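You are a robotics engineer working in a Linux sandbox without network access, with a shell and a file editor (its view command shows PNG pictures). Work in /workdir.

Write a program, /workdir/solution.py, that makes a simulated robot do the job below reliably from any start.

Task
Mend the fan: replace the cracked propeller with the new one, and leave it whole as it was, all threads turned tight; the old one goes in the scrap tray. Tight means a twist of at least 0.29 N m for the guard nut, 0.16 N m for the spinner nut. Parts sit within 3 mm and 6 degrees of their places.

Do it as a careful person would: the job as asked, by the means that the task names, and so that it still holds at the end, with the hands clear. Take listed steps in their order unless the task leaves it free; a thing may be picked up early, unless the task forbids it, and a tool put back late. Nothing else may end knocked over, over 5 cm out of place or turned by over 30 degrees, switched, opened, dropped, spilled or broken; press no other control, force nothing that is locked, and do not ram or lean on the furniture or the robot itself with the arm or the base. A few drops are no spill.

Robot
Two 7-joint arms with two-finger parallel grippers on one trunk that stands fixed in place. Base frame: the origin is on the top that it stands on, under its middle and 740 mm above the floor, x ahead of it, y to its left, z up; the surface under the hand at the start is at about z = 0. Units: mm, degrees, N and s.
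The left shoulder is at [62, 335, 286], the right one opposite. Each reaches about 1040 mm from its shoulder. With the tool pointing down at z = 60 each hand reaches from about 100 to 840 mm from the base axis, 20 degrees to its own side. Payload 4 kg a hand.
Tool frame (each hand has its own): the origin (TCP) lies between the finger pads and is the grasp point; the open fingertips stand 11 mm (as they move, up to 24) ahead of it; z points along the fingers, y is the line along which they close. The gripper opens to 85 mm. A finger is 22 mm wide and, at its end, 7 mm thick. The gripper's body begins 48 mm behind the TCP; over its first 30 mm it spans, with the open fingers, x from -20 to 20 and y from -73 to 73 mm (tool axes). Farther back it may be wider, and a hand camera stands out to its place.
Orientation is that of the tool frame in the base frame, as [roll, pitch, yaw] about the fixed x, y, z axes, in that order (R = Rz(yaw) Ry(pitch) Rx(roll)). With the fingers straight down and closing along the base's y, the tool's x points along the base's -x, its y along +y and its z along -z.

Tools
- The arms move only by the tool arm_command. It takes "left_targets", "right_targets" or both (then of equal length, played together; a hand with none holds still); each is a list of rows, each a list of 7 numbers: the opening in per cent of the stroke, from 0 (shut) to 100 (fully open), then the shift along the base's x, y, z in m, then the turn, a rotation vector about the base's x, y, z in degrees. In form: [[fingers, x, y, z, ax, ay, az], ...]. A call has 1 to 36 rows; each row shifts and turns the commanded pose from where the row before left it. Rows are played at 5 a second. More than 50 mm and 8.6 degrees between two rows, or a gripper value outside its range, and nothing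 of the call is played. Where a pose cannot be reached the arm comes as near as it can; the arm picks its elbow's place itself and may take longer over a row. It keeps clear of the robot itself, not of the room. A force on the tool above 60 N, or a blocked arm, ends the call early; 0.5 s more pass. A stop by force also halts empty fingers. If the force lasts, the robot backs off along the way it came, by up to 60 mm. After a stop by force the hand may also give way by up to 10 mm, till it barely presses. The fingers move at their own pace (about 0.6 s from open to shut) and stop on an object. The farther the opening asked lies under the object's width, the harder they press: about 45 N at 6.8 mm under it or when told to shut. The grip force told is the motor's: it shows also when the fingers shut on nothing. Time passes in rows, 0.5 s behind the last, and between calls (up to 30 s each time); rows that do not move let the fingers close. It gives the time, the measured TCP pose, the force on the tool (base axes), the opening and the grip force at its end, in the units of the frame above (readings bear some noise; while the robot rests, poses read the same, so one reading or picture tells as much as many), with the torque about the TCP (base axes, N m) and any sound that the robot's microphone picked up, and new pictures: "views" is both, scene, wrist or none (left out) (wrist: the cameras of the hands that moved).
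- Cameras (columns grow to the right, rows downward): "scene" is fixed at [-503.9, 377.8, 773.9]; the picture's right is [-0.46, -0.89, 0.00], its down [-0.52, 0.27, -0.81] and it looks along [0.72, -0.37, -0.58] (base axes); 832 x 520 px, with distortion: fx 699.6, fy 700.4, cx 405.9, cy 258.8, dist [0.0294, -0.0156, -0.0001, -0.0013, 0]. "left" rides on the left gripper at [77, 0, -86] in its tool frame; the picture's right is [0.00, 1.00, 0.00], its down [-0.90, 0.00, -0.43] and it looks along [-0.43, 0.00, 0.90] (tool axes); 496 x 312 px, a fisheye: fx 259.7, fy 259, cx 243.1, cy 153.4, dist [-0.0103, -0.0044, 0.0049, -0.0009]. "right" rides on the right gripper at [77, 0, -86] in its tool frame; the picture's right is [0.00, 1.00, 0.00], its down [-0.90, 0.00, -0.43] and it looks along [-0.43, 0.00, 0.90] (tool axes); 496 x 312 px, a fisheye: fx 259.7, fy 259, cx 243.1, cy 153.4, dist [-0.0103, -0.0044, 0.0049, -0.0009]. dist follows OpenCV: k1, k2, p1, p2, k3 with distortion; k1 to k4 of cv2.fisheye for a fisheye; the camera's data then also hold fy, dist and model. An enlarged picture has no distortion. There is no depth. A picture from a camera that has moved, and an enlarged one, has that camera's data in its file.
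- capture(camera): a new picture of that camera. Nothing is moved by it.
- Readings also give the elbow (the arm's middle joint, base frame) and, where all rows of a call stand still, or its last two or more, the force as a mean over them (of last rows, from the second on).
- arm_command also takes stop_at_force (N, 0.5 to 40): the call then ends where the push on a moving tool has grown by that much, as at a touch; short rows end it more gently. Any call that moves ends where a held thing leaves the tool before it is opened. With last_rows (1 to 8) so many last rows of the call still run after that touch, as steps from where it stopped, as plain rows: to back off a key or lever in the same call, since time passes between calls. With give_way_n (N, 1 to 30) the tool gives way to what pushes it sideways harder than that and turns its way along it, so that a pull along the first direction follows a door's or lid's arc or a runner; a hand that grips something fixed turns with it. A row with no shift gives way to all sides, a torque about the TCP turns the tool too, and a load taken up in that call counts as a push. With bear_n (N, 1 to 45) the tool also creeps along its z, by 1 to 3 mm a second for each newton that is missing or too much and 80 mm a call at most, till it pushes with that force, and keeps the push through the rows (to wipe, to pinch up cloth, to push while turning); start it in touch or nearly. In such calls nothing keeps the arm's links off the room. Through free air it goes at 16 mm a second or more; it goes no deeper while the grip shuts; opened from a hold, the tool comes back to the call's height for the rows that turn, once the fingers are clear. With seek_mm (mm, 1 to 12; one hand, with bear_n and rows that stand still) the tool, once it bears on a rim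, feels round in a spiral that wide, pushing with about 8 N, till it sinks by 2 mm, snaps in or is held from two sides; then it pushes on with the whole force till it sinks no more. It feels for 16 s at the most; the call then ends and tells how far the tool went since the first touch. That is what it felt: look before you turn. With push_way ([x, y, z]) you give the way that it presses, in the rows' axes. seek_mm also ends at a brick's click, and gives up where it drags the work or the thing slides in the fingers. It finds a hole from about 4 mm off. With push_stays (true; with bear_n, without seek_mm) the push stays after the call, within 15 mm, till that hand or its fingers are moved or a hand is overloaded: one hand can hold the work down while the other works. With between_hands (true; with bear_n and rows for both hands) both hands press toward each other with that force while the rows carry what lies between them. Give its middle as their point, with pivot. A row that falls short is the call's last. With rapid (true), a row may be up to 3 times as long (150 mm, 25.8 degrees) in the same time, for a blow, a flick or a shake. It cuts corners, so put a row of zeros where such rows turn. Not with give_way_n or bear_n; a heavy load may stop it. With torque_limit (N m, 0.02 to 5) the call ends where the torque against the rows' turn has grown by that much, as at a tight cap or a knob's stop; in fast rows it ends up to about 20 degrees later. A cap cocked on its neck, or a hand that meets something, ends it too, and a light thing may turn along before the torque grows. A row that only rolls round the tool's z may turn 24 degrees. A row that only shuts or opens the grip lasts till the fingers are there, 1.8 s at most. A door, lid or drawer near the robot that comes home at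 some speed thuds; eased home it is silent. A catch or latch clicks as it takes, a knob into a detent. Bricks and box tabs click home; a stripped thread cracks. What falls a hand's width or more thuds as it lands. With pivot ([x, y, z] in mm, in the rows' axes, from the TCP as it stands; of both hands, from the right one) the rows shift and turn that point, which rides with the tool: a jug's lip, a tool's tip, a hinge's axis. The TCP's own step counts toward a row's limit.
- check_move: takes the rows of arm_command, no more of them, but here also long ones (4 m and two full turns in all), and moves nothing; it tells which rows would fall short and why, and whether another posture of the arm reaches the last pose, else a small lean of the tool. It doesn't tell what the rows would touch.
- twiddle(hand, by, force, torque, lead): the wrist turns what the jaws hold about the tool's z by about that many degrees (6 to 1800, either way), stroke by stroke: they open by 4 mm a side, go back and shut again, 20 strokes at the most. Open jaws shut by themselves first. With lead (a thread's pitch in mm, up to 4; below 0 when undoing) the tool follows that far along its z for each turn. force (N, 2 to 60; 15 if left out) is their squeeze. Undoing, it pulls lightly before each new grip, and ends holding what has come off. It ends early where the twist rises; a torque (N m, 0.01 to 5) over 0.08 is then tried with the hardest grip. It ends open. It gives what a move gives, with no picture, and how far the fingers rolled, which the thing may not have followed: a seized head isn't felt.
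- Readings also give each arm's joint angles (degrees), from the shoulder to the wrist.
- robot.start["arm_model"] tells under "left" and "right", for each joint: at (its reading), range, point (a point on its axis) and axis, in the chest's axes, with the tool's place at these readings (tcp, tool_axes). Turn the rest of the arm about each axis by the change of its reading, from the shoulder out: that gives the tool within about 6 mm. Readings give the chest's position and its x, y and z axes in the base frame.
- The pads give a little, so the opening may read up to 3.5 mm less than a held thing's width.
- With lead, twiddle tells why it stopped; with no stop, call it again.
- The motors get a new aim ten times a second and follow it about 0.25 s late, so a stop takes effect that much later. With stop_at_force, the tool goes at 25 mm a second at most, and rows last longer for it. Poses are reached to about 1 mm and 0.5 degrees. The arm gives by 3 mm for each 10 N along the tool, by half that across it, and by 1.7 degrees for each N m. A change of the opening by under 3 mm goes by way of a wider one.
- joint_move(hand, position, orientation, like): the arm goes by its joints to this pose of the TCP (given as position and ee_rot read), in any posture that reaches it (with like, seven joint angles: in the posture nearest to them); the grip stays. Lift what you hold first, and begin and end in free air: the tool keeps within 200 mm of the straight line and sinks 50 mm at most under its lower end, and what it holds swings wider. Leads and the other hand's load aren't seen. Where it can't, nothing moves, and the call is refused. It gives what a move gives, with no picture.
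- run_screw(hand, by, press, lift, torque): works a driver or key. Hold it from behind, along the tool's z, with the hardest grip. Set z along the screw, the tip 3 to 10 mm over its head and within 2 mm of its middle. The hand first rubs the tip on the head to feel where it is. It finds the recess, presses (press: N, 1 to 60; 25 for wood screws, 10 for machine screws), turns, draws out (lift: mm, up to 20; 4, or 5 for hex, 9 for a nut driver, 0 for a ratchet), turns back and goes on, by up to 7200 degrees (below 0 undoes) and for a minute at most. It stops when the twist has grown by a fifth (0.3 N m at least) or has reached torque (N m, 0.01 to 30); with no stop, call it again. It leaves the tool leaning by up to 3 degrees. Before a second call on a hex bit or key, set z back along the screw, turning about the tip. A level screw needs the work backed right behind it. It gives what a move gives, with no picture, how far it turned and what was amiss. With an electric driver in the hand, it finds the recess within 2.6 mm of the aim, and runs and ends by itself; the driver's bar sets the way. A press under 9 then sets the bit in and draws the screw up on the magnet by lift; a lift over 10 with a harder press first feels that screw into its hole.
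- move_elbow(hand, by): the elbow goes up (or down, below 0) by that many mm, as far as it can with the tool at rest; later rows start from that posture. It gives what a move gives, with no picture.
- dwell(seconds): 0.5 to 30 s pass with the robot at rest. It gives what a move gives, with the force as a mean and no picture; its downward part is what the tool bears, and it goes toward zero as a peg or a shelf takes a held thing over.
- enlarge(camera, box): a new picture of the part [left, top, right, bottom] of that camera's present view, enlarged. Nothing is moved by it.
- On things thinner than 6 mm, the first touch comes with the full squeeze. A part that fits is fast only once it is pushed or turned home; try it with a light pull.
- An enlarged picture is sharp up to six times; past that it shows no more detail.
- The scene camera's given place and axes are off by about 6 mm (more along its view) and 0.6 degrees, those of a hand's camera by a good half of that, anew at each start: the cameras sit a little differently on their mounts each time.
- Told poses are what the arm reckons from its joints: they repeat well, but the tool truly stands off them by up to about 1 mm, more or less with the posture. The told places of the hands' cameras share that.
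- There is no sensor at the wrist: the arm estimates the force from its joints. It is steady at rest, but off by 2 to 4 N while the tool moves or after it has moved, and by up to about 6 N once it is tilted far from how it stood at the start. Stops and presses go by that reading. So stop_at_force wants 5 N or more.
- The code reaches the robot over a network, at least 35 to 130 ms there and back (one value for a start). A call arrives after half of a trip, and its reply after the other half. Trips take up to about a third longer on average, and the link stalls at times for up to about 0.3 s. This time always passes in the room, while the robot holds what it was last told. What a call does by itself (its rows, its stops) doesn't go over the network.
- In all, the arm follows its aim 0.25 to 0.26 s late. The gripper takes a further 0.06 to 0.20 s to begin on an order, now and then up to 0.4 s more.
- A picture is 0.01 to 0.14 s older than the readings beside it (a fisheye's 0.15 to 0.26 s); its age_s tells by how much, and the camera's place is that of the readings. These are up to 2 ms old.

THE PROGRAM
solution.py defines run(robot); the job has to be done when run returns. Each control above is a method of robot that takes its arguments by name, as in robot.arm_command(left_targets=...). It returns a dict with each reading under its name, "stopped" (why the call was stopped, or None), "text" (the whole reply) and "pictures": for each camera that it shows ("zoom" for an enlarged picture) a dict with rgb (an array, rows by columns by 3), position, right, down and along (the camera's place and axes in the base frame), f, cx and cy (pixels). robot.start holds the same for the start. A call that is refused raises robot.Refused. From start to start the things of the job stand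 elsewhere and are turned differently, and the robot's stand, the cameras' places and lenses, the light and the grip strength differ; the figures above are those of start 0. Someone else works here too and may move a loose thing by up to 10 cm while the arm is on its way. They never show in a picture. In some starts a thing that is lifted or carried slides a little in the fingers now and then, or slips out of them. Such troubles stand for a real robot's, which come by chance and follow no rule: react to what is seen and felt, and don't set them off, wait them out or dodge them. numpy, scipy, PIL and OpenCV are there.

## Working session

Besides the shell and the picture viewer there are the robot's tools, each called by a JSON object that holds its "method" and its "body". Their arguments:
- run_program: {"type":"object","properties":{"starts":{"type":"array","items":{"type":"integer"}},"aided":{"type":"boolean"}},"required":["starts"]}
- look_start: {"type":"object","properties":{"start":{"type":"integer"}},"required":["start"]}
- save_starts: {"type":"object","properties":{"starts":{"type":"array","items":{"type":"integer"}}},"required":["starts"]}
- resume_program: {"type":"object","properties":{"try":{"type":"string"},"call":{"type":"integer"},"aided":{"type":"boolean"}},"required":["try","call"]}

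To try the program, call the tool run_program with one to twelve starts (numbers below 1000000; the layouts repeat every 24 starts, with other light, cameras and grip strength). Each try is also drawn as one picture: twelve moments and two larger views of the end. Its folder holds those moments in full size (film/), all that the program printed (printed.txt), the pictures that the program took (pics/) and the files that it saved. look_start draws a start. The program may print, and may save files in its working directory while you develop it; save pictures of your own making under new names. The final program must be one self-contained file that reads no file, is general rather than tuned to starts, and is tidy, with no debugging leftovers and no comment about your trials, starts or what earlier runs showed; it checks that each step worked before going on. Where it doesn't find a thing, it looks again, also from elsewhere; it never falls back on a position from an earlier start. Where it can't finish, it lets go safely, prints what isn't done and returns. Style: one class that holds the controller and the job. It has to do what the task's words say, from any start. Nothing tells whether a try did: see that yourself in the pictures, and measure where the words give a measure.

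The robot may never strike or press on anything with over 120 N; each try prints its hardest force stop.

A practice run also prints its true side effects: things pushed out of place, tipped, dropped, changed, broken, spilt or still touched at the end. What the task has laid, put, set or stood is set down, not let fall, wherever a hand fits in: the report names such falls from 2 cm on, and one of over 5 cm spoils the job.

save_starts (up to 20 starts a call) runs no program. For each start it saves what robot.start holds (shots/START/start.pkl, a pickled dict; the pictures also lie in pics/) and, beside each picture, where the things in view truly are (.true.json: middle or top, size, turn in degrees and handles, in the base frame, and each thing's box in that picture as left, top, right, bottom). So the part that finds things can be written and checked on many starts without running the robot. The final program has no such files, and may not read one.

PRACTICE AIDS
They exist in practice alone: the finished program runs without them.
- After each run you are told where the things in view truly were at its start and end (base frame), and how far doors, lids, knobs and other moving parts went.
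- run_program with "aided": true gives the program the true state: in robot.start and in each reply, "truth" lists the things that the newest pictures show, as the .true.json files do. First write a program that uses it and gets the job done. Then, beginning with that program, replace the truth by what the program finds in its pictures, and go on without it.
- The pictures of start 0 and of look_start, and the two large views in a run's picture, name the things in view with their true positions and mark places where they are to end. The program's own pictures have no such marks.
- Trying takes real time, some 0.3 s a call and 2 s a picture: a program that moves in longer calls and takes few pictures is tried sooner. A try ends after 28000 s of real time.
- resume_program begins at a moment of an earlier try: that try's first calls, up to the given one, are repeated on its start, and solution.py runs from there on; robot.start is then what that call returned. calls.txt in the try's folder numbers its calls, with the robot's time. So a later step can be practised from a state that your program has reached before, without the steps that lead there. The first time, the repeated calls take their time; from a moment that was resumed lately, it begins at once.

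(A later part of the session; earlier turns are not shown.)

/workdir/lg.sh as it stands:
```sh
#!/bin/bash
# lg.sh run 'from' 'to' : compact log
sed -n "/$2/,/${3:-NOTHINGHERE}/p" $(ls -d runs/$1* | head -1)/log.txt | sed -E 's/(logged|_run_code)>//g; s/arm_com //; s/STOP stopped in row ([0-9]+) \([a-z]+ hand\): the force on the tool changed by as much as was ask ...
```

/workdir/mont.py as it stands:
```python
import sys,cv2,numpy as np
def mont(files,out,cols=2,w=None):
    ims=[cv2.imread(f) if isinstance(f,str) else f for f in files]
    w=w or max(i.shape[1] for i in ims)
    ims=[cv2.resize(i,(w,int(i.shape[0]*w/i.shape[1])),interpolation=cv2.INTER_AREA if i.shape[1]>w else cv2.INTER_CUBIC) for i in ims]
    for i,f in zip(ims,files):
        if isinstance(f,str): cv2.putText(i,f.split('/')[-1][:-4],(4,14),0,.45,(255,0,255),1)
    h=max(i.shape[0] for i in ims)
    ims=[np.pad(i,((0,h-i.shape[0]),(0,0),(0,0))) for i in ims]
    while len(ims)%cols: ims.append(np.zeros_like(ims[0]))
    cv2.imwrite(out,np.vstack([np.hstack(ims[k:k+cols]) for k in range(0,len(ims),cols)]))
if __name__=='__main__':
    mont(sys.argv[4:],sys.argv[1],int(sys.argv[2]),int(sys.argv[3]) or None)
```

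```bash
cd /workdir && grep -A1 -E "pic (3[3-9]|40)$" runs/038_start121/log.txt | cut -c1-520; W=330 ./lg.sh 038_start121 '^357 ' '===== let go' | grep -v held | head -30; python3 mont.py /tmp/m.png 3 400 runs/038_start121/look036.png runs/038_start121/look037.png runs/038_start121/look039.png
```

```text
274 capture left put_on>dome_seated>look>look pic 33
      * new pro [155, 52, 107] -170 t0 | domed w [160, 50, 137] -90 t0 | rim pin [210, 211, 14] -151 t0 | rim pin [531, -115, 14] -80 t0 | rim pin [295, -456, 14] 77 t0 | rim pin [407, -431, 8] -117 t90 | cracked [351, -196, 17] -134 t0 | scrap t [356, -193, 15] -80 t0
--
278 enlarge right pick_up>find_closely>look>look pic 34
      * new pro [155, 52, 107] -170 t0 | domed w [160, 50, 137] -90 t0 | rim pin [210, 211, 14] -151 t0 | rim pin [531, -115, 14] -80 t0 | rim pin [295, -456, 14] 77 t0 | rim pin [407, -431, 8] -117 t90 | cracked [351, -196, 17] -134 t0 | scrap t [356, -193, 15] -80 t0 | torch [530, -450, 22] -65 t0
--
295 enlarge right pick_up>find_closely>look>look pic 35
      * new pro [155, 52, 107] -170 t0 | domed w [160, 50, 137] -90 t0 | rim pin [210, 211, 14] -151 t0 | rim pin [232, 122, 111] -90 t0 | rim pin [295, -456, 14] 77 t0 | rim pin [407, -431, 8] -117 t90 | cracked [351, -196, 17] -134 t0 | torch [530, -450, 22] -65 t0 | scrap t [356, -193, 15] -80 t0
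--
311 enlarge right pick_up>find_closely>look>look pic 36
      * new pro [155, 52, 107] -170 t0 | domed w [160, 50, 137] -90 t0 | rim pin [210, 211, 14] -151 t0 | rim pin [232, 122, 111] -90 t0 | rim pin [88, 122, 111] -90 t0 | rim pin [407, -431, 8] -117 t90 | cracked [351, -196, 17] -134 t0 | scrap t [356, -193, 15] -80 t0 | torch [530, -450, 22] -65 t0
--
314 enlarge right locate>locate>look>look pic 37
      * new pro [155, 52, 107] -170 t0 | domed w [160, 50, 137] -90 t0 | rim pin [210, 211, 14] -151 t0 | rim pin [232, 122, 111] -90 t0 | rim pin [88, 122, 111] -90 t0 | rim pin [407, -431, 8] -117 t90 | cracked [351, -196, 17] -134 t0 | scrap t [356, -193, 15] -80 t0 | torch [530, -450, 22] -65 t0
--
316 enlarge right locate>locate>look>look pic 38
      * new pro [155, 52, 107] -170 t0 | domed w [160, 50, 137] -90 t0 | rim pin [210, 211, 14] -151 t0 | rim pin [232, 122, 111] -90 t0 | rim pin [88, 122, 111] -90 t0 | rim pin [407, -431, 8] -117 t90 | cracked [351, -196, 17] -134 t0 | torch [530, -450, 22] -65 t0 | scrap t [356, -193, 15] -80 t0
--
318 enlarge right recover>look_down>look>look pic 39
      * new pro [155, 52, 107] -170 t0 | domed w [160, 50, 137] -90 t0 | rim pin [210, 211, 14] -151 t0 | rim pin [232, 122, 111] -90 t0 | rim pin [88, 122, 111] -90 t0 | rim pin [407, -431, 8] -117 t90 | cracked [351, -196, 17] -134 t0 | torch [530, -450, 22] -65 t0 | scrap t [356, -193, 15] -80 t0
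--
321 enlarge right recover>search>look>look pic 40
      * new pro [155, 52, 107] -170 t0 | domed w [160, 50, 137] -90 t0 | rim pin [210, 211, 14] -151 t0 | rim pin [232, 122, 111] -90 t0 | rim pin [88, 122, 111] -90 t0 | rim pin [407, -431, 8] -117 t90 | cracked [351, -196, 17] -134 t0 | scrap t [356, -193, 15] -80 t0 | torch [530, -450, 22] -65 t0
357 t=936.7 r rest>swing  p [339.4,-330.0,429.9] r [180.0,-0.2,0.2] F [-0.7,0.1,0.7] w 5.5 q [-8,-4,-7,88,-1,96,1]  
358 t=941.0 r hand_over>swing  p [379.3,-12.4,399.8] r [179.8,-44.9,90.3] F [1.8,-2.5,1.3] w 5.5 q [13,4,-4,102,-47,66,90]  
359 t=942.0 r settle>move  p [379.2,-12.7,399.9] r [179.7,-44.8,90.3] F [1.5,-2.4,1.3] w 5.5 q [13,4,-4,102,-47,66,90]  
360 t=944.9 l hand_over>swing  p [378.5,76.3,468.6] r [135.3,-0.1,-0.2] F [2.3,2.8,1.2] w 34.5 q [12,1,6,92,-45,83,-2]  
361 t=946.2 l settle>move  p [379.2,41.2,432.2] r [135.3,-0.1,-0.2] F [1.8,2.7,0.9] w 34.5 q [15,2,3,98,-46,74,-1]  
362 t=947.2 l settle>move  p [378.2,41.3,433.3] r [134.9,0.2,-0.1] F [2.0,2.6,0.4] w 34.5 q [15,2,3,98,-46,75,-1]  
363 t=948.5 l hand_over>move  p [378.6,27.4,418.7] r [134.9,0.2,-0.1] F [1.4,2.2,1.5] w 34.5 q [16,3,2,100,-47,71,-1]  
364 t=950.3 l close_on>grip  p [378.6,27.5,418.7] r [134.9,0.2,-0.1] F [1.8,2.5,1.0] w 17.5 q [16,3,2,99,-47,71,-1]  
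   load pin 3 [ 0.12 -0.   40.34] foot [378.57  -0.85 390.  ]
365 t=951.4 r let_go>grip  p [380.1,-13.4,399.9] r [179.8,-44.8,90.3] F [1.9,-2.1,2.1] w 28.0 q [13,5,-4,101,-47,67,90]  
366 t=952.7 r let_go>move  p [380.0,-45.2,431.7] r [179.7,-44.8,90.3] F [1.7,-1.5,1.5] w 28.0 q [10,2,-2,98,-46,75,89]  
367 t=956.9 r rest>swing  p [339.6,-330.6,429.8] r [-180.0,0.3,0.3] F [-1.7,-0.1,1.4] w 28.0 q [-8,-4,-7,88,0,96,1]  
368 t=959.8 l rest>swing  p [302.5,469.4,430.6] r [179.9,0.1,29.7] F [0.6,-0.1,-0.6] w 17.5 q [-7,-5,21,89,2,96,-2]  
369 t=965.3 l put_down>fly  p [518.0,-53.5,330.3] r [164.1,-0.2,-69.1] F [1.3,-0.7,0.1] w 17.5 q [31,56,-17,16,0,117,27]  ['left hand out of reach,approached as far as the arm can: row 21 (row 21: joint 6 at its end (1 is at the shoulder); short by 26.0 mm and 2.0 degrees)']
!!!!! the left arm did not get through
===== set the pin 3 down wall 30721 t 965.3 call 369
370 t=966.1 l put_down>put_down>fly  p [517.7,-56.4,329.8] r [164.1,-0.2,-69.6] F [1.3,-0.4,-0.2] w 17.5 q [31,57,-17,14,0,118,28]  ['left hand out of reach,approached as far as the arm can: row 1 (row 1: joint 6 at its end (1 is at the shoulder); short by 25.0 mm and 2.0 degrees)']
!!!!! the left arm did not get through
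===== set the pin 3 down wall 30723 t 966.1 call 370
371 t=967.0 l put_down>put_down>fly  p [518.3,-59.2,329.3] r [164.1,-0.3,-69.5] F [0.6,0.0,0.4] w 17.5 q [32,57,-17,13,0,118,28]  ['left hand out of reach,approached as far as the arm can: row 1 (row 1: joint 6 at its end (1 is at the shoulder); short by 24.0 mm and 2.0 degrees)']
!!!!! the left arm did not get through
===== set the pin 3 down wall 30724 t 967.0 call 371
372 t=968.0 l fly>move  p [517.3,-58.9,329.8] r [164.3,-0.6,-69.6] F [0.7,-0.1,0.2] w 17.5 q [32,56,-17,15,0,117,28]  
373 t=968.8 l put_down>put_down>fly  p [516.9,-61.3,329.9] r [164.3,-0.5,-69.6] F [0.9,0.3,0.2] w 17.5 q [32,56,-17,14,0,117,27]  ['left hand out of reach,approached as far as the arm can: row 1 (row 1: joint 6 at its end (1 is at the shoulder); short by 22.0 mm and 2.0 degrees)']
!!!!! the left arm did not get through
===== set the pin 3 down wall 30727 t 968.8 call 373
374 t=969.6 l put_down>put_down>fly  p [517.2,-64.0,328.6] r [163.9,-0.8,-70.1] F [1.3,0.4,-0.1] w 17.5 q [32,58,-17,12,0,118,28]  ['left hand out of reach,approached as far as the arm can: row 1 (row 1: joint 6 at its end (1 is at the shoulder); short by 22.0 mm and 2.0 degrees)']
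!!!!! the left arm did not get through
===== set the pin 3 down wall 30728 t 969.6 call 374
375 t=970.7 l fly>move  p [516.4,-63.4,330.8] r [163.9,-0.8,-70.1] F [1.3,0.2,-0.5] w 17.5 q [32,57,-17,12,0,118,28]  
```

View /tmp/m.png

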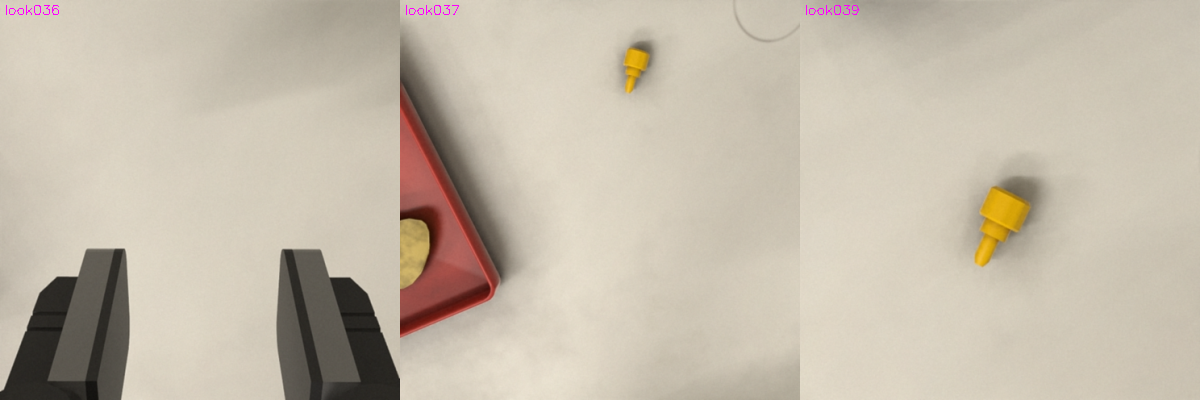

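```bash
cd /workdir && T=1 W=330 ./lg.sh 038_start123 '===== put the dome on' '===== put the pin 1' | cut -c1-250 | grep -v '^      \*' | head -150
```

```text
===== put the dome on wall 30435 t 750.5 call 253
   chose left 0 [30,12]
254 t=753.0 r rise>move  p [160.5,49.1,323.6] r [-180.0,-0.3,-40.4] F [1.0,-1.7,-0.5] w 42.8 q [89,12,17,91,-3,78,-112]  
255 t=756.0 r rest>swing  p [340.0,-330.4,430.5] r [-179.9,-0.2,0.1] F [1.9,-0.8,-0.1] w 42.8 q [73,-14,57,90,11,98,-16]  
256 t=759.9 joint_m r fly>rest  p [339.3,-329.8,429.8] r [-179.9,-0.2,-0.1] F [2.0,-1.1,0.8] w 42.8 q [6,-5,5,89,0,96,0]  
257 t=761.8 l put_on>pick_up>fly  p [198.8,554.8,220.1] r [179.9,-0.1,58.4] F [-0.5,-2.7,-0.8] w 62.4 q [-10,-1,49,125,1,56,0]  
258 t=763.2 l fly>move  p [199.7,554.2,120.1] r [-180.0,-0.1,58.4] F [-0.5,-2.1,-0.1] w 62.4 q [-21,16,45,136,-20,34,24]  
259 enlarge left look>look pic 31
260 capture left look>look pic 32
261 t=764.5 l settle>move  p [200.3,554.0,98.5] r [-179.9,-0.2,53.5] F [-1.3,-0.3,-0.8] w 62.4 q [-26,19,40,138,-25,30,33]  
262 t=765.5 l settle>move  p [198.8,554.3,98.3] r [-179.9,-0.2,53.5] F [-1.2,-1.2,-0.1] w 62.4 q [-27,19,40,138,-25,30,33]  
263 t=767.2 l advance>move {'saf': 6} p [198.8,554.4,74.1] r [179.8,0.1,53.5] F [0.4,0.1,-0.3] w 62.4 q [-31,24,35,139,-33,25,42]  
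264 t=768.1 l settle>move  p [199.9,555.2,75.6] r [179.7,0.1,53.5] F [0.5,0.0,-0.9] w 62.4 q [-31,24,36,139,-33,26,41]  
265 t=769.1 l settle>move  p [198.9,554.3,74.5] r [-179.8,-0.1,53.5] F [2.0,-3.7,-0.9] w 62.4 q [-31,24,36,139,-33,25,41]  
266 t=770.9 l close_on>grip  p [199.3,554.8,75.0] r [180.0,-0.2,53.6] F [-0.5,-0.4,2.0] w 40.8 q [-31,23,36,139,-33,25,41]  
   load dome [-0.17  0.   75.  ] foot [199.41 554.82   0.  ]
267 t=772.3 l lift>move  p [199.0,554.6,86.3] r [-179.8,0.2,53.6] F [-0.8,-2.0,-3.8] w 40.8 q [-28,22,39,138,-29,28,37]  
      + held [-0.1 -0.9 42.3] tilt 0 at [198.0,555.0,44.0]
268 t=774.5 l fly>move  p [199.3,554.7,365.7] r [-179.8,0.2,53.6] F [1.8,-1.7,-2.0] w 40.4 q [-6,-11,42,103,8,86,-6]  
      + held [ 0.2 -0.3 47.7] tilt 0 at [199.0,555.0,318.0]
269 t=779.6 l put_on>fit>fly  p [159.7,48.3,260.4] r [179.9,-0.3,-75.1] F [0.9,-1.6,-1.2] w 40.4 q [49,3,-22,113,1,64,4]  
      + held [ 0.1 -0.3 48.4] tilt 0 at [160.0,48.0,212.0]
270 t=780.7 l fly>move  p [159.9,48.4,207.5] r [179.9,-0.1,-75.2] F [-1.6,-0.2,-2.2] w 40.4 q [50,7,-23,120,3,53,1]  
      + held [ 0.3 -0.1 48.5] tilt 0 at [160.0,48.0,159.0]
271 t=781.7 l settle>move  p [160.0,48.3,207.2] r [179.9,-0.1,-75.2] F [-0.6,-0.4,-1.5] w 40.4 q [50,7,-23,120,3,53,1]  
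      + held [ 0.2 -0.  48.2] tilt 0 at [160.0,48.0,159.0]
272 t=783.6 l advance>move {'saf': 6} p [159.8,49.4,185.1] r [-180.0,0.0,-75.2] F [0.0,-0.3,-0.5] w 40.4 q [54,9,-18,122,4,49,1] TOUCH7 
      + held [-0.5 -0.3 48.1] tilt 0 at [160.0,50.0,137.0]
273 t=784.6 l advance>move {'saf': 6} p [159.8,49.4,185.1] r [-180.0,0.0,-75.2] F [0.0,-1.5,-0.7] w 40.4 q [54,9,-18,122,4,49,1] TOUCH2 
      + held [-0.5 -0.3 48.1] tilt 0 at [160.0,50.0,137.0]
274 t=790.7 l put_on>fit {'bear_n': 10,'seek_mm': 6} p [158.8,49.6,185.1] r [-179.5,-0.2,-75.5] F [1.3,-2.6,-0.4] w 40.4 q [54,9,-18,123,4,49,0] STOP stopped in row 2 (left hand): it sank and bears again,or is held from two sides; the commanded pose 
      + held [-0.5  0.1 48.1] tilt 0 at [159.0,50.0,137.0]
275 t=791.7 l advance>move {'saf': 6} p [159.1,49.6,184.8] r [-179.7,-0.2,-75.5] F [0.5,-2.2,-1.1] w 40.4 q [54,9,-19,123,4,49,0] TOUCH2 
      + held [-0.3 -0.7 47.8] tilt 0 at [160.0,50.0,137.0]
276 t=792.9 l settle>move  p [159.4,49.7,206.8] r [-180.0,0.0,-75.5] F [-1.3,-1.2,-1.8] w 40.4 q [53,7,-19,120,3,53,2]  
      + held [-0.1 -0.7 48.8] tilt 0 at [160.0,50.0,158.0]
277 t=793.8 l settle>move  p [159.8,48.8,206.2] r [-180.0,0.0,-75.5] F [-0.4,-0.9,-0.6] w 40.4 q [53,7,-19,120,3,53,2]  
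      + held [-0.1 -0.2 48.2] tilt 0 at [160.0,49.0,158.0]
278 t=795.8 l advance>move {'saf': 6} p [159.8,49.4,184.7] r [-179.9,0.0,-75.5] F [0.9,-0.7,1.7] w 40.4 q [54,9,-19,122,4,49,0] TOUCH7 
      + held [-0.5 -0.3 47.7] tilt 0 at [160.0,50.0,137.0]
279 t=796.7 l advance>move {'saf': 6} p [159.9,49.5,184.7] r [-179.9,0.0,-75.5] F [0.1,-1.3,-0.1] w 40.4 q [54,9,-19,122,4,49,0] TOUCH2 
      + held [-0.5 -0.1 47.7] tilt 0 at [160.0,50.0,137.0]
280 t=802.8 l put_on>fit {'bear_n': 10,'seek_mm': 6} p [159.1,50.0,184.8] r [-179.7,-0.1,-76.0] F [0.0,-1.9,-0.7] w 40.8 q [54,9,-19,123,4,49,0] STOP stopped in row 2 (left hand): it sank and bears again,or is held from two sides; the commanded pose 
      + held [ 0.1 -0.6 47.8] tilt 0 at [160.0,50.0,137.0]
281 t=803.8 l advance>move {'saf': 6} p [159.4,50.0,184.5] r [-179.8,-0.1,-76.0] F [0.7,-1.0,-0.8] w 40.8 q [54,9,-19,123,4,49,1] TOUCH2 
      + held [ 0.1 -0.4 47.5] tilt 0 at [160.0,50.0,137.0]
282 t=804.9 l settle>move  p [159.4,48.7,206.6] r [-179.9,0.0,-75.5] F [0.6,-1.6,-1.6] w 40.8 q [53,7,-19,120,3,53,1]  
      + held [-0.1 -0.6 47.6] tilt 0 at [160.0,49.0,159.0]
283 t=806.9 l advance>move {'saf': 6} p [159.7,49.8,184.8] r [-179.8,0.0,-75.7] F [0.0,-1.1,-0.4] w 40.8 q [53,10,-19,122,4,49,0] TOUCH7 
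      + held [-0.1 -0.2 47.8] tilt 0 at [160.0,50.0,137.0]
284 t=807.9 l advance>move {'saf': 6} p [159.7,49.9,184.8] r [-179.8,0.0,-75.7] F [0.7,-0.7,-1.5] w 40.8 q [53,9,-19,122,4,49,0] TOUCH2 
      + held [-0.  -0.1 47.8] tilt 0 at [160.0,50.0,137.0]
285 t=822.7 l put_on>fit {'bear_n': 10,'seek_mm': 6} p [159.6,51.6,184.3] r [180.0,-1.1,-73.6] F [-0.5,-1.3,1.4] w 40.8 q [52,8,-20,124,4,47,-1] STOP stopped in row 2 (left hand): it sank and bears again,or is held from two sides; the commanded pose 
      + held [-0.2 -0.2 47.3] tilt 0 at [160.0,51.0,137.0]
286 t=823.8 l advance>move {'saf': 6} p [159.4,51.3,183.8] r [-179.9,-1.1,-73.7] F [-0.2,-2.4,1.4] w 40.8 q [52,9,-20,124,4,47,-1] TOUCH2 
      + held [ 0.5 -0.1 46.8] tilt 0 at [160.0,50.0,137.0]
287 t=824.9 l settle>move  p [159.9,49.7,206.8] r [179.7,0.1,-75.0] F [-1.7,-1.9,-0.9] w 40.8 q [52,7,-20,120,3,54,2]  
      + held [ 0.8 -0.2 47.8] tilt 1 at [160.0,49.0,159.0]
!!!!! the dome does not go into its place
===== set the dome down wall 30620 t 824.9 call 287
288 t=826.4 l fly>move  p [159.4,49.7,295.1] r [179.9,0.2,-75.3] F [0.3,-3.2,-3.8] w 40.8 q [50,1,-20,108,0,71,5]  
      + held [ 1.  -0.5 47.1] tilt 1 at [160.0,49.0,248.0]
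289 t=831.5 l put_down>put_down>fly  p [199.2,555.8,330.5] r [-179.8,0.0,58.1] F [-0.4,-2.4,-0.5] w 40.8 q [-8,-10,42,109,7,79,-9]  
      + held [ 0.9 -0.6 47.5] tilt 1 at [199.0,557.0,283.0]
290 t=833.5 l fly>move  p [200.1,555.4,97.5] r [179.9,0.2,58.4] F [-1.1,-2.3,-1.9] w 40.8 q [-26,20,40,137,-26,30,29]  
      + held [-0.2  0.  47.5] tilt 1 at [200.0,555.0,50.0]
291 t=834.4 l put_down>put_down>move  p [200.2,555.4,97.4] r [179.9,0.2,58.4] F [-1.2,-1.9,-2.1] w 40.8 q [-26,20,40,137,-26,30,29]  
      + held [-0.3 -0.  47.4] tilt 1 at [200.0,555.0,50.0]
292 t=836.2 l advance>move {'saf': 6} p [200.0,555.6,79.9] r [179.9,0.2,58.5] F [-0.8,-2.7,-1.4] w 40.8 q [-29,23,38,138,-32,27,35] TOUCH6 
      + held [ 0.5 -0.3 46.9] tilt 0 at [200.0,556.0,33.0]
293 t=837.2 l advance>move {'saf': 6} p [200.3,555.7,79.9] r [179.9,0.2,58.4] F [0.0,-3.6,1.3] w 40.8 q [-29,23,38,138,-32,27,35] TOUCH2 
      + held [ 0.3 -0.5 46.9] tilt 0 at [200.0,556.0,33.0]
294 t=838.5 l let_go>grip  p [200.3,555.7,79.8] r [179.9,0.2,58.4] F [0.3,-3.0,-1.5] w 62.0 q [-29,23,38,138,-32,27,35]  
295 t=840.1 l let_go>move  p [200.3,555.5,124.2] r [179.8,0.2,58.5] F [-0.4,-1.8,-0.4] w 61.6 q [-20,16,47,135,-20,36,23]  
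296 enlarge left look>look pic 33
   put dome [200.18 555.26] bias [-0.55 -0.28 -0.  ] astray set()
===== put the dome on wall 30644 t 840.1 call 296
   chose left 0 [30,12]
297 t=841.6 l fly>move  p [199.6,555.3,133.9] r [179.8,0.2,58.4] F [1.5,-2.2,-1.8] w 61.6 q [-19,14,48,134,-17,38,21]  
298 t=842.5 l put_on>pick_up>fly  p [200.4,554.2,133.7] r [179.8,0.2,57.9] F [0.9,-2.0,-1.3] w 61.6 q [-18,14,48,134,-17,38,21]  
299 t=843.5 l fly>move  p [199.5,554.7,119.5] r [179.9,0.2,57.9] F [0.5,-3.0,0.5] w 61.6 q [-21,16,46,136,-20,35,25]  
300 enlarge left look>look pic 34
301 capture left look>look pic 35
302 t=844.8 l settle>move  p [200.7,554.2,97.5] r [-179.8,0.0,56.6] F [-0.2,-2.9,-0.3] w 61.6 q [-25,20,41,137,-26,30,31]  
303 t=845.7 l settle>move  p [200.1,555.2,97.5] r [-179.8,0.0,56.6] F [-0.9,-2.7,-1.7] w 61.6 q [-26,20,41,137,-26,30,31]  
304 t=847.5 l advance>move {'saf': 6} p [199.7,554.9,75.2] r [-179.8,0.0,56.6] F [0.6,-2.3,-1.2] w 61.6 q [-31,24,35,139,-32,25,37]  
305 t=848.4 l settle>move  p [200.8,555.4,75.0] r [179.7,0.2,56.1] F [0.4,-3.3,-0.7] w 61.6 q [-32,24,35,138,-32,26,38]  
306 t=850.0 l close_on>grip  p [200.7,555.3,75.1] r [179.7,0.2,56.1] F [-0.2,-3.3,-1.2] w 40.8 q [-32,24,35,138,-32,26,38]  
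   load dome [-0.06 -0.   75.1 ] foot [200.41 555.11   0.  ]
307 t=851.3 l lift>move  p [200.1,555.2,86.4] r [179.8,0.3,56.1] F [-1.3,-1.0,-3.3] w 40.8 q [-29,22,38,138,-29,28,35]  
      + held [ 0.8 -0.7 42.4] tilt 0 at [200.0,556.0,44.0]
308 t=854.0 l fly>move  p [200.5,554.6,364.4] r [179.8,0.0,56.2] F [0.2,-1.9,-1.1] w 0.0 q [-6,-11,43,103,7,85,-9] STOP stopped in row 8 (left hand): the held thing left the tool; the commanded pose is now the measured one ['heard: thud']
      + held [ 10.3 -13.5 331.4] tilt 0 at [196.0,570.0,33.0]
309 t=855.9 l check_load>grip  p [200.5,554.6,364.3] r [179.8,0.0,56.2] F [0.0,-1.8,-0.9] w 62.4 q [-6,-11,43,103,7,85,-9]  
!!!!! the dome slipped from the fingers
===== recover the dome wall 30668 t 855.9 call 309
310 t=857.2 l look_out>fly  p [200.2,554.2,330.1] r [-179.8,-6.1,57.9] F [-0.1,-2.1,-2.0] w 85.2 q [-7,-16,38,113,12,74,-16]  
311 enlarge left look>look pic 36
312 t=858.9 l look_out>fly  p [90.0,554.0,329.9] r [179.9,-6.0,82.2] F [-1.0,-3.4,-1.5] w 85.2 q [-21,-25,37,117,18,79,-29]  
313 enlarge left look>look pic 37
   located dome ('left',array([197.46,568.3 , 60.08]))
314 t=860.6 l look_out>fly  p [169.2,518.0,319.8] r [179.8,-12.0,60.0] F [-1.1,-2.3,-0.6] w 85.2 q [-12,-27,25,122,17,72,-28]  
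315 enlarge left look>look pic 38
===== put the dome on wall 30682 t 860.6 call 315
   chose left 0 [30,12]
316 t=862.6 l put_on>pick_up>fly  p [197.8,567.7,214.1] r [-179.9,0.1,59.9] F [-1.2,-3.2,0.1] w 62.4 q [-8,2,54,124,-2,55,4]  
317 t=864.0 l fly>move  p [197.3,567.7,119.5] r [-179.9,-0.1,60.0] F [0.3,-1.9,-1.5] w 62.4 q [-20,18,50,134,-24,36,28]  
318 enlarge left look>look pic 39
319 capture left look>look pic 40
320 t=865.3 l settle>move  p [195.4,569.9,98.1] r [-179.8,0.0,57.7] F [-0.4,-2.9,-1.1] w 62.4 q [-25,22,45,136,-29,32,36]  
321 t=867.0 l advance>move {'saf': 6} p [195.8,569.0,74.2] r [-179.8,0.0,57.7] F [0.1,-1.3,-0.6] w 62.4 q [-30,25,39,137,-36,27,42]  
322 t=868.0 l settle>move  p [195.3,570.1,74.5] r [179.7,0.2,57.2] F [-1.3,-1.5,-0.7] w 62.4 q [-31,25,39,137,-36,28,43]  
323 t=869.6 l close_on>grip  p [195.8,570.1,75.3] r [179.8,0.2,57.3] F [0.0,-0.6,-0.8] w 40.8 q [-31,25,39,137,-35,28,42]  
   load dome [-0.17  0.   75.3 ] foot [195.93 569.5    0.  ]
324 t=870.9 l lift>move  p [196.0,570.0,86.9] r [179.8,0.2,57.2] F [-0.4,-1.8,-2.6] w 40.8 q [-28,23,42,136,-32,30,39]  
      + held [ 0.1 -0.1 42.9] tilt 0 at [196.0,570.0,44.0]
325 t=873.1 l fly>move  p [195.5,570.2,365.5] r [179.7,0.2,57.3] F [0.3,-3.3,-2.1] w 40.8 q [-2,-10,49,102,8,85,-7]  
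      + held [ 1.1 -0.2 42.5] tilt 0 at [196.0,571.0,323.0]
326 t=878.4 l put_on>fit>fly  p [159.1,49.2,260.5] r [179.8,-0.4,-75.5] F [0.7,-1.8,-2.3] w 40.4 q [53,2,-18,114,1,64,5]  
      + held [ 1.  -0.7 49.5] tilt 1 at [160.0,48.0,211.0]
327 t=879.6 l fly>move  p [159.3,49.3,207.5] r [179.9,-0.4,-75.5] F [-0.5,-1.2,-1.6] w 40.4 q [53,7,-18,120,2,53,2]  
      + held [ 0.1 -0.7 49.5] tilt 1 at [160.0,49.0,158.0]
328 t=880.5 l settle>move  p [159.5,49.3,206.7] r [-179.8,0.3,-76.0] F [-1.6,-2.4,-1.9] w 40.4 q [54,7,-18,120,3,54,2]  
      + held [ 0.7 -0.2 49.7] tilt 0 at [160.0,49.0,157.0]
329 t=882.4 l advance>move {'saf': 6} p [159.9,49.6,186.6] r [-179.9,0.7,-75.6] F [0.0,-0.2,-1.0] w 40.4 q [58,9,-14,122,3,50,2] TOUCH7 
      + held [ 0.2 -0.1 49.6] tilt 0 at [160.0,50.0,137.0]
330 t=883.4 l advance>move {'saf': 6} p [160.1,49.3,186.4] r [-180.0,0.9,-75.4] F [-1.1,-0.5,0.1] w 40.4 q [58,10,-14,122,3,50,2] TOUCH2 
      + held [ 1.   0.2 49.4] tilt 0 at [160.0,49.0,137.0]
331 t=890.5 l put_on>fit {'bear_n': 10,'seek_mm': 6} p [159.3,50.2,185.4] r [-179.7,0.1,-76.5] F [1.4,-1.1,-2.6] w 40.8 q [58,9,-14,122,3,49,2] STOP stopped in row 2 (left hand): it sank and bears again,or is held from two sides; the commanded pose i
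      + held [ 0.4 -0.4 48.4] tilt 0 at [160.0,50.0,137.0]
332 t=891.6 l advance>move {'saf': 6} p [159.4,50.3,185.4] r [-179.7,0.1,-76.6] F [0.6,-1.9,-0.1] w 40.8 q [58,9,-15,122,3,49,2] TOUCH2 
      + held [ 0.5 -0.3 48.4] tilt 0 at [160.0,50.0,137.0]
333 t=892.7 l settle>move  p [159.0,49.0,207.0] r [179.8,-0.2,-75.7] F [0.9,-2.4,-3.9] w 40.8 q [57,7,-15,120,2,53,3]  
      + held [ 0.8  0.1 49. ] tilt 1 at [159.0,48.0,158.0]
334 t=893.7 l settle>move  p [160.4,48.9,206.9] r [-179.7,0.0,-75.8] F [1.6,-2.6,-0.6] w 40.8 q [57,7,-15,120,3,53,2]  
      + held [ 1.  -0.1 48.9] tilt 0 at [161.0,48.0,158.0]
335 t=895.5 l advance>move {'saf': 6} p [160.7,49.4,189.4] r [-180.0,0.0,-76.0] F [0.4,-1.2,-2.7] w 40.8 q [57,9,-15,122,3,50,2] TOUCH6 
      + held [ 0.5 -0.2 48.4] tilt 1 at [161.0,49.0,141.0]
336 t=896.6 l advance>move {'saf': 6} p [159.8,49.6,186.5] r [-179.9,0.5,-76.0] F [1.1,-1.5,-1.9] w 40.8 q [57,9,-15,122,3,50,2] TOUCH3 
      + held [ 1.1  0.  48.5] tilt 0 at [160.0,49.0,138.0]
337 t=897.6 l advance>move {'saf': 6} p [159.4,49.7,185.5] r [-179.7,0.3,-76.0] F [-0.6,0.4,-1.2] w 40.8 q [57,9,-15,122,4,49,2] TOUCH3 
      + held [ 0.1 -0.4 48.5] tilt 0 at [160.0,50.0,137.0]
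338 t=898.6 l advance>move {'saf': 6} p [159.4,49.8,185.5] r [-179.7,0.3,-76.0] F [-1.1,1.4,0.2] w 40.8 q [57,9,-15,122,4,49,2] TOUCH2 
      + held [ 0.2 -0.4 48.5] tilt 0 at [160.0,50.0,137.0]
339 t=913.7 l put_on>fit {'bear_n': 10,'seek_mm': 6} p [159.3,49.7,184.1] r [-179.8,0.4,-75.9] F [0.9,0.5,-0.4] w 40.8 q [56,10,-16,122,4,49,1] STOP stopped in row 2 (left hand): it sank and bears again,or is held from two sides; the commanded pose i
      + held [ 0.2 -0.6 47.1] tilt 0 at [160.0,50.0,137.0]
340 t=914.6 l advance>move {'saf': 6} p [159.2,49.7,184.1] r [-179.8,0.4,-75.9] F [0.3,-0.4,-1.0] w 40.8 q [56,10,-16,122,4,49,1] TOUCH2 
      + held [ 0.2 -0.7 47.1] tilt 0 at [160.0,50.0,137.0]
341 t=915.8 l settle>move  p [159.8,49.5,207.3] r [179.9,-0.3,-75.9] F [-0.1,-1.3,-2.6] w 40.8 q [55,7,-16,120,2,53,3]  
      + held [ 0.3 -0.2 47.3] tilt 1 at [160.0,49.0,160.0]
```

```bash
cd /workdir && grep -h -A1 "seek_mm" runs/0[123]*/log.txt | grep -v '^--' | sed -E 's/ p \[/ p[/; s/ r \[.*STOP/ STOP/; s/ r \[[^]]*\] F.* q \[[^]]*\]//' | cut -c1-330 | paste - - | sed -E 's/stopped in row 2 \((left|right) hand\)//; s/the commanded pose is now the measured one//; s/\+ held//; s/arm_com//; s/ +/ /g' | cut -c1-330 | tail -60
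```

```text
262 t=692.2 r logged>fit_washer>slide_on>fit {'bear_n': 10, 'seek_mm': 6} p[159.3, 48.9, 144.2] STOP : it sank and bears again, or is held from two sides; ['the right tool went since the first touch: [-0.4, -3.1, -15.8]']	263 t=693.4 arm_com r slide_on>fit>lower>move {'stop_at_force': 6} p[159.2, 49.0, 144.2] STOP stopped in row
280 t=728.7 r logged>screw_on_spinner_nut>slide_on>fit {'bear_n': 10, 'seek_mm': 6} p[159.4, 49.3, 158.6] STOP : it sank and bears again, or is held from two sides; ['the right tool went since the first touch: [-0.1, -1.3, -3.0]']	281 t=729.7 arm_com r slide_on>fit>lower>move {'stop_at_force': 6} p[159.4, 49.5, 158.5] STOP stopp
315 t=956.6 r _run_code>logged>fit_dome>fit {'bear_n': 10, 'seek_mm': 6} p[159.4, 47.8, 183.7] STOP : it sank and bears again, or is held from two sides; ['the right tool went since the first touch: [0.1, -2.7, -2.0]']	316 t=957.8 arm_com r fit_dome>fit>lower>move {'stop_at_force': 6} p[159.6, 48.3, 182.4] STOP stopped in row 3 
323 t=982.5 r _run_code>logged>fit_dome>fit {'bear_n': 10, 'seek_mm': 6} p[158.5, 44.9, 180.3] ['the right tool went since the first touch: [-0.8, -4.5, -2.2]']	324 t=983.5 arm_com r fit_dome>fit>lower>move {'stop_at_force': 6} p[158.4, 45.1, 180.3] STOP : the force on the tool changed by as much as was asked; the commanded pose
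459 t=1235.1 r _run_code>logged>push_pin>fit {'bear_n': 20, 'seek_mm': 6} p[230.6, -20.9, 139.1] ['the right tool went since the first touch: [-0.9, 1.1, -0.1]']	460 t=1236.3 arm_com r push_pin>fit>lower>move {'stop_at_force': 16} p[230.6, -21.0, 139.0] 
465 t=1247.0 r _run_code>logged>push_pin>fit {'bear_n': 20, 'seek_mm': 6} p[230.2, -19.8, 138.9] STOP : it sank and bears again, or is held from two sides; ['the right tool went since the first touch: [-1.4, 1.9, -10.2]', 'heard: snap']	466 t=1248.2 arm_com r push_pin>fit>lower>move {'stop_at_force': 16} p[230.2, -19.8, 138.9] 
470 t=1257.7 r _run_code>logged>push_pin>fit {'bear_n': 20, 'seek_mm': 6} p[228.9, -19.6, 141.7] STOP : it sank and bears again, or is held from two sides; ['the right tool went since the first touch: [-2.3, 2.0, -7.3]']	471 t=1259.0 arm_com r push_pin>fit>lower>move {'stop_at_force': 16} p[229.0, -19.6, 141.4] STOP stopped in r
318 t=963.6 l _run_code>logged>fit_dome>fit {'bear_n': 10, 'seek_mm': 6} p[190.9, -102.3, 180.0] STOP : it sank and bears again, or is held from two sides; ['the left tool went since the first touch: [0.5, 2.1, -6.0]']	319 t=964.7 arm_com l fit_dome>fit>lower>move {'stop_at_force': 6} p[190.9, -102.4, 179.9] STOP stopped in row 
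382 t=1089.0 l _run_code>logged>push_pin>fit {'bear_n': 20, 'seek_mm': 6} p[116.9, -171.8, 138.5] ['the left tool went since the first touch: [-0.2, 1.0, -0.1]']	383 t=1090.1 arm_com l push_pin>fit>lower>move {'stop_at_force': 16} p[116.9, -171.8, 138.5] 
455 t=1230.5 l _run_code>logged>push_pin>fit {'bear_n': 20, 'seek_mm': 6} p[262.8, -26.7, 139.8] ['the left tool went since the first touch: [-0.4, -0.4, -0.1]']	456 t=1231.7 arm_com l push_pin>fit>lower>move {'stop_at_force': 16} p[262.9, -26.7, 139.7] 
461 t=1253.4 l _run_code>logged>push_pin>fit {'bear_n': 20, 'seek_mm': 6} p[263.5, -27.1, 139.7] ['the left tool went since the first touch: [-0.3, -0.4, -0.1]']	462 t=1254.6 arm_com l push_pin>fit>lower>move {'stop_at_force': 16} p[263.5, -27.1, 139.7] 
467 t=1276.5 l _run_code>logged>push_pin>fit {'bear_n': 20, 'seek_mm': 6} p[263.8, -26.0, 139.4] ['the left tool went since the first touch: [0.2, 0.6, -0.1]']	468 t=1277.7 arm_com l push_pin>fit>lower>move {'stop_at_force': 16} p[263.8, -26.0, 139.4] 
349 t=1062.8 r _run_code>logged>push_pin>fit {'bear_n': 22, 'seek_mm': 6} p[232.1, 122.9, 138.6] STOP : it sank and bears again, or is held from two sides; ['the right tool went since the first touch: [0.6, 0.1, -1.5]', 'heard: snap']	350 t=1063.8 arm_com r push_pin>fit>lower>move {'stop_at_force': 18} p[232.1, 122.9, 138.6] 
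281 t=774.3 l logged>fit_washer>slide_on>fit {'bear_n': 10, 'seek_mm': 6} p[159.0, -148.2, 144.6] STOP : it sank and bears again, or is held from two sides; ['the left tool went since the first touch: [0.3, 1.6, -15.2]']	282 t=775.5 arm_com l slide_on>fit>lower>move {'stop_at_force': 6} p[159.0, -148.3, 144.6] STOP stopped in ro
243 t=603.4 l _run_code>logged>put_on>fit {'bear_n': 10, 'seek_mm': 6} p[160.2, -48.6, 164.8] STOP : it sank and bears again, or is held from two sides; ['the left tool went since the first touch: [0.0, 2.5, -13.8]']	 [-0.6 -5.7 28.7] tilt 8 at [165.0, -46.0, 136.0]
248 t=613.9 l _run_code>logged>put_on>fit {'bear_n': 10, 'seek_mm': 6} p[160.0, -50.7, 135.7] STOP : it sank and bears again, or is held from two sides; ['the left tool went since the first touch: [0.2, -1.5, -40.3]']	 [-1.4 -5.8 28.8] tilt 2 at [165.0, -47.0, 107.0]
520 t=1103.6 l _run_code>logged>put_on>fit {'bear_n': 10, 'seek_mm': 6} p[161.9, -55.9, 162.6] ['the left tool went since the first touch: [2.4, -5.3, -1.0]']	 [ 3.1 -0.2 18.6] tilt 179 at [163.0, -59.0, 144.0]
525 t=1125.1 l _run_code>logged>put_on>fit {'bear_n': 10, 'seek_mm': 6} p[165.3, -51.2, 162.5] ['the left tool went since the first touch: [5.1, -0.8, -0.3]']	 [ 3.2 -0.8 18.5] tilt 172 at [167.0, -54.0, 144.0]
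531 t=1147.6 l _run_code>logged>put_on>fit {'bear_n': 10, 'seek_mm': 6} p[155.5, -57.3, 160.5] ['the left tool went since the first touch: [-3.9, -6.6, -2.0]']	 [ 2.9 -0.7 17.5] tilt 168 at [157.0, -60.0, 143.0]
700 t=1465.2 r _run_code>logged>put_on>fit {'bear_n': 10, 'seek_mm': 6} p[155.8, -54.2, 162.9] ['the right tool went since the first touch: [-4.6, -4.1, 0.0]']	 [ 2.5 0.3 17.9] tilt 179 at [157.0, -52.0, 145.0]
706 t=1487.5 r _run_code>logged>put_on>fit {'bear_n': 10, 'seek_mm': 6} p[155.4, -49.5, 163.0] ['the right tool went since the first touch: [-5.9, 0.7, 0.1]']	 [ 2.9 0.6 18. ] tilt 179 at [157.0, -47.0, 145.0]
711 t=1508.9 r _run_code>logged>put_on>fit {'bear_n': 10, 'seek_mm': 6} p[160.1, -55.7, 163.0] ['the right tool went since the first touch: [-0.5, -5.8, -0.1]']	 [ 2.8 -0.1 18. ] tilt 180 at [161.0, -53.0, 145.0]
744 t=1572.1 l _run_code>logged>put_on>fit {'bear_n': 10, 'seek_mm': 6} p[164.7, -54.7, 161.9] ['the left tool went since the first touch: [4.5, -3.5, -1.2]']	 [ 3.4 -0.3 17.9] tilt 179 at [166.0, -58.0, 144.0]
750 t=1594.5 l _run_code>logged>put_on>fit {'bear_n': 10, 'seek_mm': 6} p[165.2, -52.5, 161.1] ['the left tool went since the first touch: [5.4, -0.5, -0.5]']	 [ 2.6 -0.2 17.1] tilt 166 at [166.0, -55.0, 144.0]
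756 t=1617.0 l _run_code>logged>put_on>fit {'bear_n': 10, 'seek_mm': 6} p[163.6, -54.8, 160.0] ['the left tool went since the first touch: [3.8, -3.6, -1.4]']	 [ 3.5 -0.5 17. ] tilt 163 at [165.0, -58.0, 143.0]
912 t=1922.7 l _run_code>logged>put_on>fit {'bear_n': 10, 'seek_mm': 6} p[163.8, -56.1, 161.8] ['the left tool went since the first touch: [3.4, -4.7, -1.6]']	 [ 4. -0.1 18.8] tilt 178 at [165.0, -60.0, 143.0]
1083 t=2254.3 l _run_code>logged>put_on>fit {'bear_n': 10, 'seek_mm': 6} p[161.3, -56.6, 162.8] ['the left tool went since the first touch: [0.6, -6.0, -1.4]']	 [ 3.4 -0.7 18.9] tilt 179 at [163.0, -60.0, 144.0]
1088 t=2275.8 l _run_code>logged>put_on>fit {'bear_n': 10, 'seek_mm': 6} p[155.3, -55.5, 163.0] ['the left tool went since the first touch: [-4.6, -4.8, -1.1]']	 [ 3.6 -0.7 19. ] tilt 179 at [157.0, -59.0, 144.0]
1093 t=2297.1 l _run_code>logged>put_on>fit {'bear_n': 10, 'seek_mm': 6} p[157.2, -56.5, 162.9] ['the left tool went since the first touch: [-2.5, -5.9, -1.2]']	 [ 3.7 -0.8 18.9] tilt 179 at [159.0, -60.0, 144.0]
675 t=1412.5 l _run_code>logged>put_on>fit {'bear_n': 10, 'seek_mm': 6} p[169.5, 40.5, 150.7] STOP : it sank and bears again, or is held from two sides; ['the left tool went since the first touch: [8.6, -9.5, -11.9]']	 [ 0.8 1.9 11.7] tilt 83 at [168.0, 39.0, 139.0]
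373 t=1045.6 r _run_code>logged>put_on>fit {'bear_n': 10, 'seek_mm': 6} p[154.7, -148.0, 184.9] ['the right tool went since the first touch: [-5.9, 1.1, -1.3]']	 [ 1.1 -0.2 41.9] tilt 0 at [155.0, -147.0, 143.0]
379 t=1069.2 r _run_code>logged>put_on>fit {'bear_n': 10, 'seek_mm': 6} p[155.6, -148.5, 184.2] ['the right tool went since the first touch: [-5.5, 1.8, -0.6]']	 [ 0.6 0.1 41.2] tilt 0 at [156.0, -148.0, 143.0]
384 t=1091.8 r _run_code>logged>put_on>fit {'bear_n': 10, 'seek_mm': 6} p[166.5, -151.1, 181.7] ['the right tool went since the first touch: [5.4, -1.5, -2.7]']	 [ 1.7 -0.2 41.7] tilt 2 at [168.0, -151.0, 140.0]
412 t=927.5 l _run_code>logged>put_on>fit {'bear_n': 10, 'seek_mm': 6} p[160.6, -151.3, 159.5] STOP : it sank and bears again, or is held from two sides; ['the left tool went since the first touch: [-0.1, 0.5, -0.3]']	 [ 0.8 0.3 18.5] tilt 0 at [160.0, -150.0, 141.0]
413 t=875.6 r _run_code>logged>put_on>fit {'bear_n': 10, 'seek_mm': 6} p[159.8, 148.8, 158.1] STOP : it sank and bears again, or is held from two sides; ['the right tool went since the first touch: [-0.6, -1.7, -2.9]']	 [ 0.9 0.1 17.1] tilt 1 at [160.0, 150.0, 141.0]
484 t=1122.9 r _run_code>logged>put_on>fit {'bear_n': 10, 'seek_mm': 6} p[159.7, 49.6, 157.7] STOP : it sank and bears again, or is held from two sides; ['the right tool went since the first touch: [-0.5, -0.8, -3.1]']	 [ 0.6 0.1 16.7] tilt 0 at [160.0, 50.0, 141.0]
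138 t=241.7 r _run_code>logged>put_on>fit {'bear_n': 10, 'seek_mm': 6} p[160.1, -150.6, 178.9] STOP : it sank and bears again, or is held from two sides; ['the right tool went since the first touch: [-1.3, -0.9, -6.2]']	 [ 0.2 -0.5 41.9] tilt 0 at [160.0, -150.0, 137.0]
248 t=575.4 r _run_code>logged>put_on>fit {'bear_n': 10, 'seek_mm': 6} p[159.4, 149.6, 144.4] STOP : it sank and bears again, or is held from two sides; ['the right tool went since the first touch: [0.0, -0.8, -14.6]']	 [ 0.5 0.5 21.4] tilt 180 at [160.0, 150.0, 123.0]
223 t=566.0 r _run_code>logged>put_on>fit {'bear_n': 10, 'seek_mm': 6} p[160.7, 50.1, 144.4] STOP : it sank and bears again, or is held from two sides; ['the right tool went since the first touch: [-0.2, -0.4, -14.5]']	 [-0.4 -0.6 21.4] tilt 0 at [160.0, 50.0, 123.0]
295 t=846.3 l _run_code>logged>put_on>fit {'bear_n': 10, 'seek_mm': 6} p[155.9, 150.0, 184.6] ['the left tool went since the first touch: [-5.5, 2.1, -0.6]']	 [-2.2 -0.1 41.6] tilt 0 at [155.0, 152.0, 143.0]
300 t=868.8 l _run_code>logged>put_on>fit {'bear_n': 10, 'seek_mm': 6} p[155.2, 149.9, 184.5] ['the left tool went since the first touch: [-6.0, 1.8, 0.0]']	 [-2.6 0.1 41.5] tilt 0 at [154.0, 152.0, 143.0]
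306 t=892.4 l _run_code>logged>put_on>fit {'bear_n': 10, 'seek_mm': 6} p[164.4, 143.3, 183.0] ['the left tool went since the first touch: [2.7, -5.0, -1.6]']	 [-2.8 1.3 43.2] tilt 2 at [164.0, 148.0, 140.0]
212 t=548.7 l _run_code>logged>put_on>fit {'bear_n': 10, 'seek_mm': 6} p[160.3, 50.8, 136.0] STOP : it sank and bears again, or is held from two sides; ['the left tool went since the first touch: [-0.4, 0.5, -28.5]']	 [-4. 4.2 29. ] tilt 0 at [155.0, 53.0, 107.0]
246 t=608.4 r _run_code>logged>put_on>fit {'bear_n': 10, 'seek_mm': 6} p[159.4, 48.2, 158.8] STOP : it sank and bears again, or is held from two sides; ['the right tool went since the first touch: [-0.4, -1.7, -3.0]']	 [ 1.6 0. 17.8] tilt 1 at [160.0, 50.0, 141.0]
281 t=845.6 l _run_code>logged>put_on>fit {'bear_n': 10, 'seek_mm': 6} p[163.4, 43.9, 185.2] ['the left tool went since the first touch: [2.3, -5.8, -2.9]']	 [-0.8 0.8 45.2] tilt 2 at [161.0, 44.0, 140.0]
288 t=869.7 l _run_code>logged>put_on>fit {'bear_n': 10, 'seek_mm': 6} p[162.2, 55.8, 187.4] ['the left tool went since the first touch: [1.2, 6.8, -0.3]']	 [-1.7 0.8 44.4] tilt 0 at [161.0, 57.0, 143.0]
293 t=891.8 l _run_code>logged>put_on>fit {'bear_n': 10, 'seek_mm': 6} p[167.6, 49.9, 185.6] ['the left tool went since the first touch: [6.8, 0.3, -1.9]']	 [-0.6 0.3 44.6] tilt 1 at [167.0, 50.0, 141.0]
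307 t=873.8 l _run_code>logged>put_on>fit {'bear_n': 10, 'seek_mm': 6} p[161.5, 54.8, 189.1] ['the left tool went since the first touch: [0.8, 5.8, -0.7]']	 [-0.4 0.3 46.1] tilt 0 at [161.0, 55.0, 143.0]
314 t=897.7 l _run_code>logged>put_on>fit {'bear_n': 10, 'seek_mm': 6} p[162.0, 55.7, 188.4] ['the left tool went since the first touch: [1.9, 6.2, -0.7]']	 [-0.3 -0.3 45.4] tilt 0 at [162.0, 56.0, 143.0]
319 t=919.9 l _run_code>logged>put_on>fit {'bear_n': 10, 'seek_mm': 6} p[165.3, 51.7, 184.9] ['the left tool went since the first touch: [4.5, 2.9, -3.4]']	 [ 0.6 -0.1 44.9] tilt 2 at [166.0, 51.0, 140.0]
348 t=966.3 l _run_code>logged>put_on>fit {'bear_n': 10, 'seek_mm': 6} p[159.4, 50.6, 183.7] STOP : it sank and bears again, or is held from two sides; ['the left tool went since the first touch: [-0.5, -0.2, -0.3]']	 [ 0.9 -0. 46.7] tilt 0 at [160.0, 50.0, 137.0]
354 t=981.0 l _run_code>logged>put_on>fit {'bear_n': 10, 'seek_mm': 6} p[160.0, 50.5, 183.1] STOP : it sank and bears again, or is held from two sides; ['the left tool went since the first touch: [-0.7, 0.4, -2.1]']	 [ 0.5 0.5 46.1] tilt 0 at [160.0, 50.0, 137.0]
360 t=993.5 l _run_code>logged>put_on>fit {'bear_n': 10, 'seek_mm': 6} p[159.2, 50.3, 182.7] STOP : it sank and bears again, or is held from two sides; ['the left tool went since the first touch: [-0.7, 0.1, -0.1]']	 [ 0.3 -0.3 45.7] tilt 0 at [160.0, 50.0, 137.0]
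274 t=790.7 l _run_code>logged>put_on>fit {'bear_n': 10, 'seek_mm': 6} p[158.8, 49.6, 185.1] STOP : it sank and bears again, or is held from two sides; ['the left tool went since the first touch: [-0.9, 0.4, 0.4]']	 [-0.5 0.1 48.1] tilt 0 at [159.0, 50.0, 137.0]
280 t=802.8 l _run_code>logged>put_on>fit {'bear_n': 10, 'seek_mm': 6} p[159.1, 50.0, 184.8] STOP : it sank and bears again, or is held from two sides; ['the left tool went since the first touch: [-0.8, 0.4, 0.1]']	 [ 0.1 -0.6 47.8] tilt 0 at [160.0, 50.0, 137.0]
285 t=822.7 l _run_code>logged>put_on>fit {'bear_n': 10, 'seek_mm': 6} p[159.6, 51.6, 184.3] STOP : it sank and bears again, or is held from two sides; ['the left tool went since the first touch: [0.0, 2.1, -0.2]']	 [-0.2 -0.2 47.3] tilt 0 at [160.0, 51.0, 137.0]
331 t=890.5 l _run_code>logged>put_on>fit {'bear_n': 10, 'seek_mm': 6} p[159.3, 50.2, 185.4] STOP : it sank and bears again, or is held from two sides; ['the left tool went since the first touch: [-0.3, 0.3, -0.3]']	 [ 0.4 -0.4 48.4] tilt 0 at [160.0, 50.0, 137.0]
339 t=913.7 l _run_code>logged>put_on>fit {'bear_n': 10, 'seek_mm': 6} p[159.3, 49.7, 184.1] STOP : it sank and bears again, or is held from two sides; ['the left tool went since the first touch: [-0.2, -0.3, -1.3]']	 [ 0.2 -0.6 47.1] tilt 0 at [160.0, 50.0, 137.0]
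344 t=935.7 l _run_code>logged>put_on>fit {'bear_n': 10, 'seek_mm': 6} p[160.4, 49.4, 181.8] ['the left tool went since the first touch: [0.4, -0.3, -2.0]']	 [-1.3 -0.3 44.8] tilt 0 at [160.0, 50.0, 137.0]
240 t=596.3 r _run_code>logged>put_on>fit {'bear_n': 10, 'seek_mm': 6} p[159.8, 48.5, 156.8] STOP : it sank and bears again, or is held from two sides; ['the right tool went since the first touch: [-0.3, -2.2, -3.6]']	 [ 1.3 -0.1 15.8] tilt 1 at [160.0, 50.0, 141.0]
```

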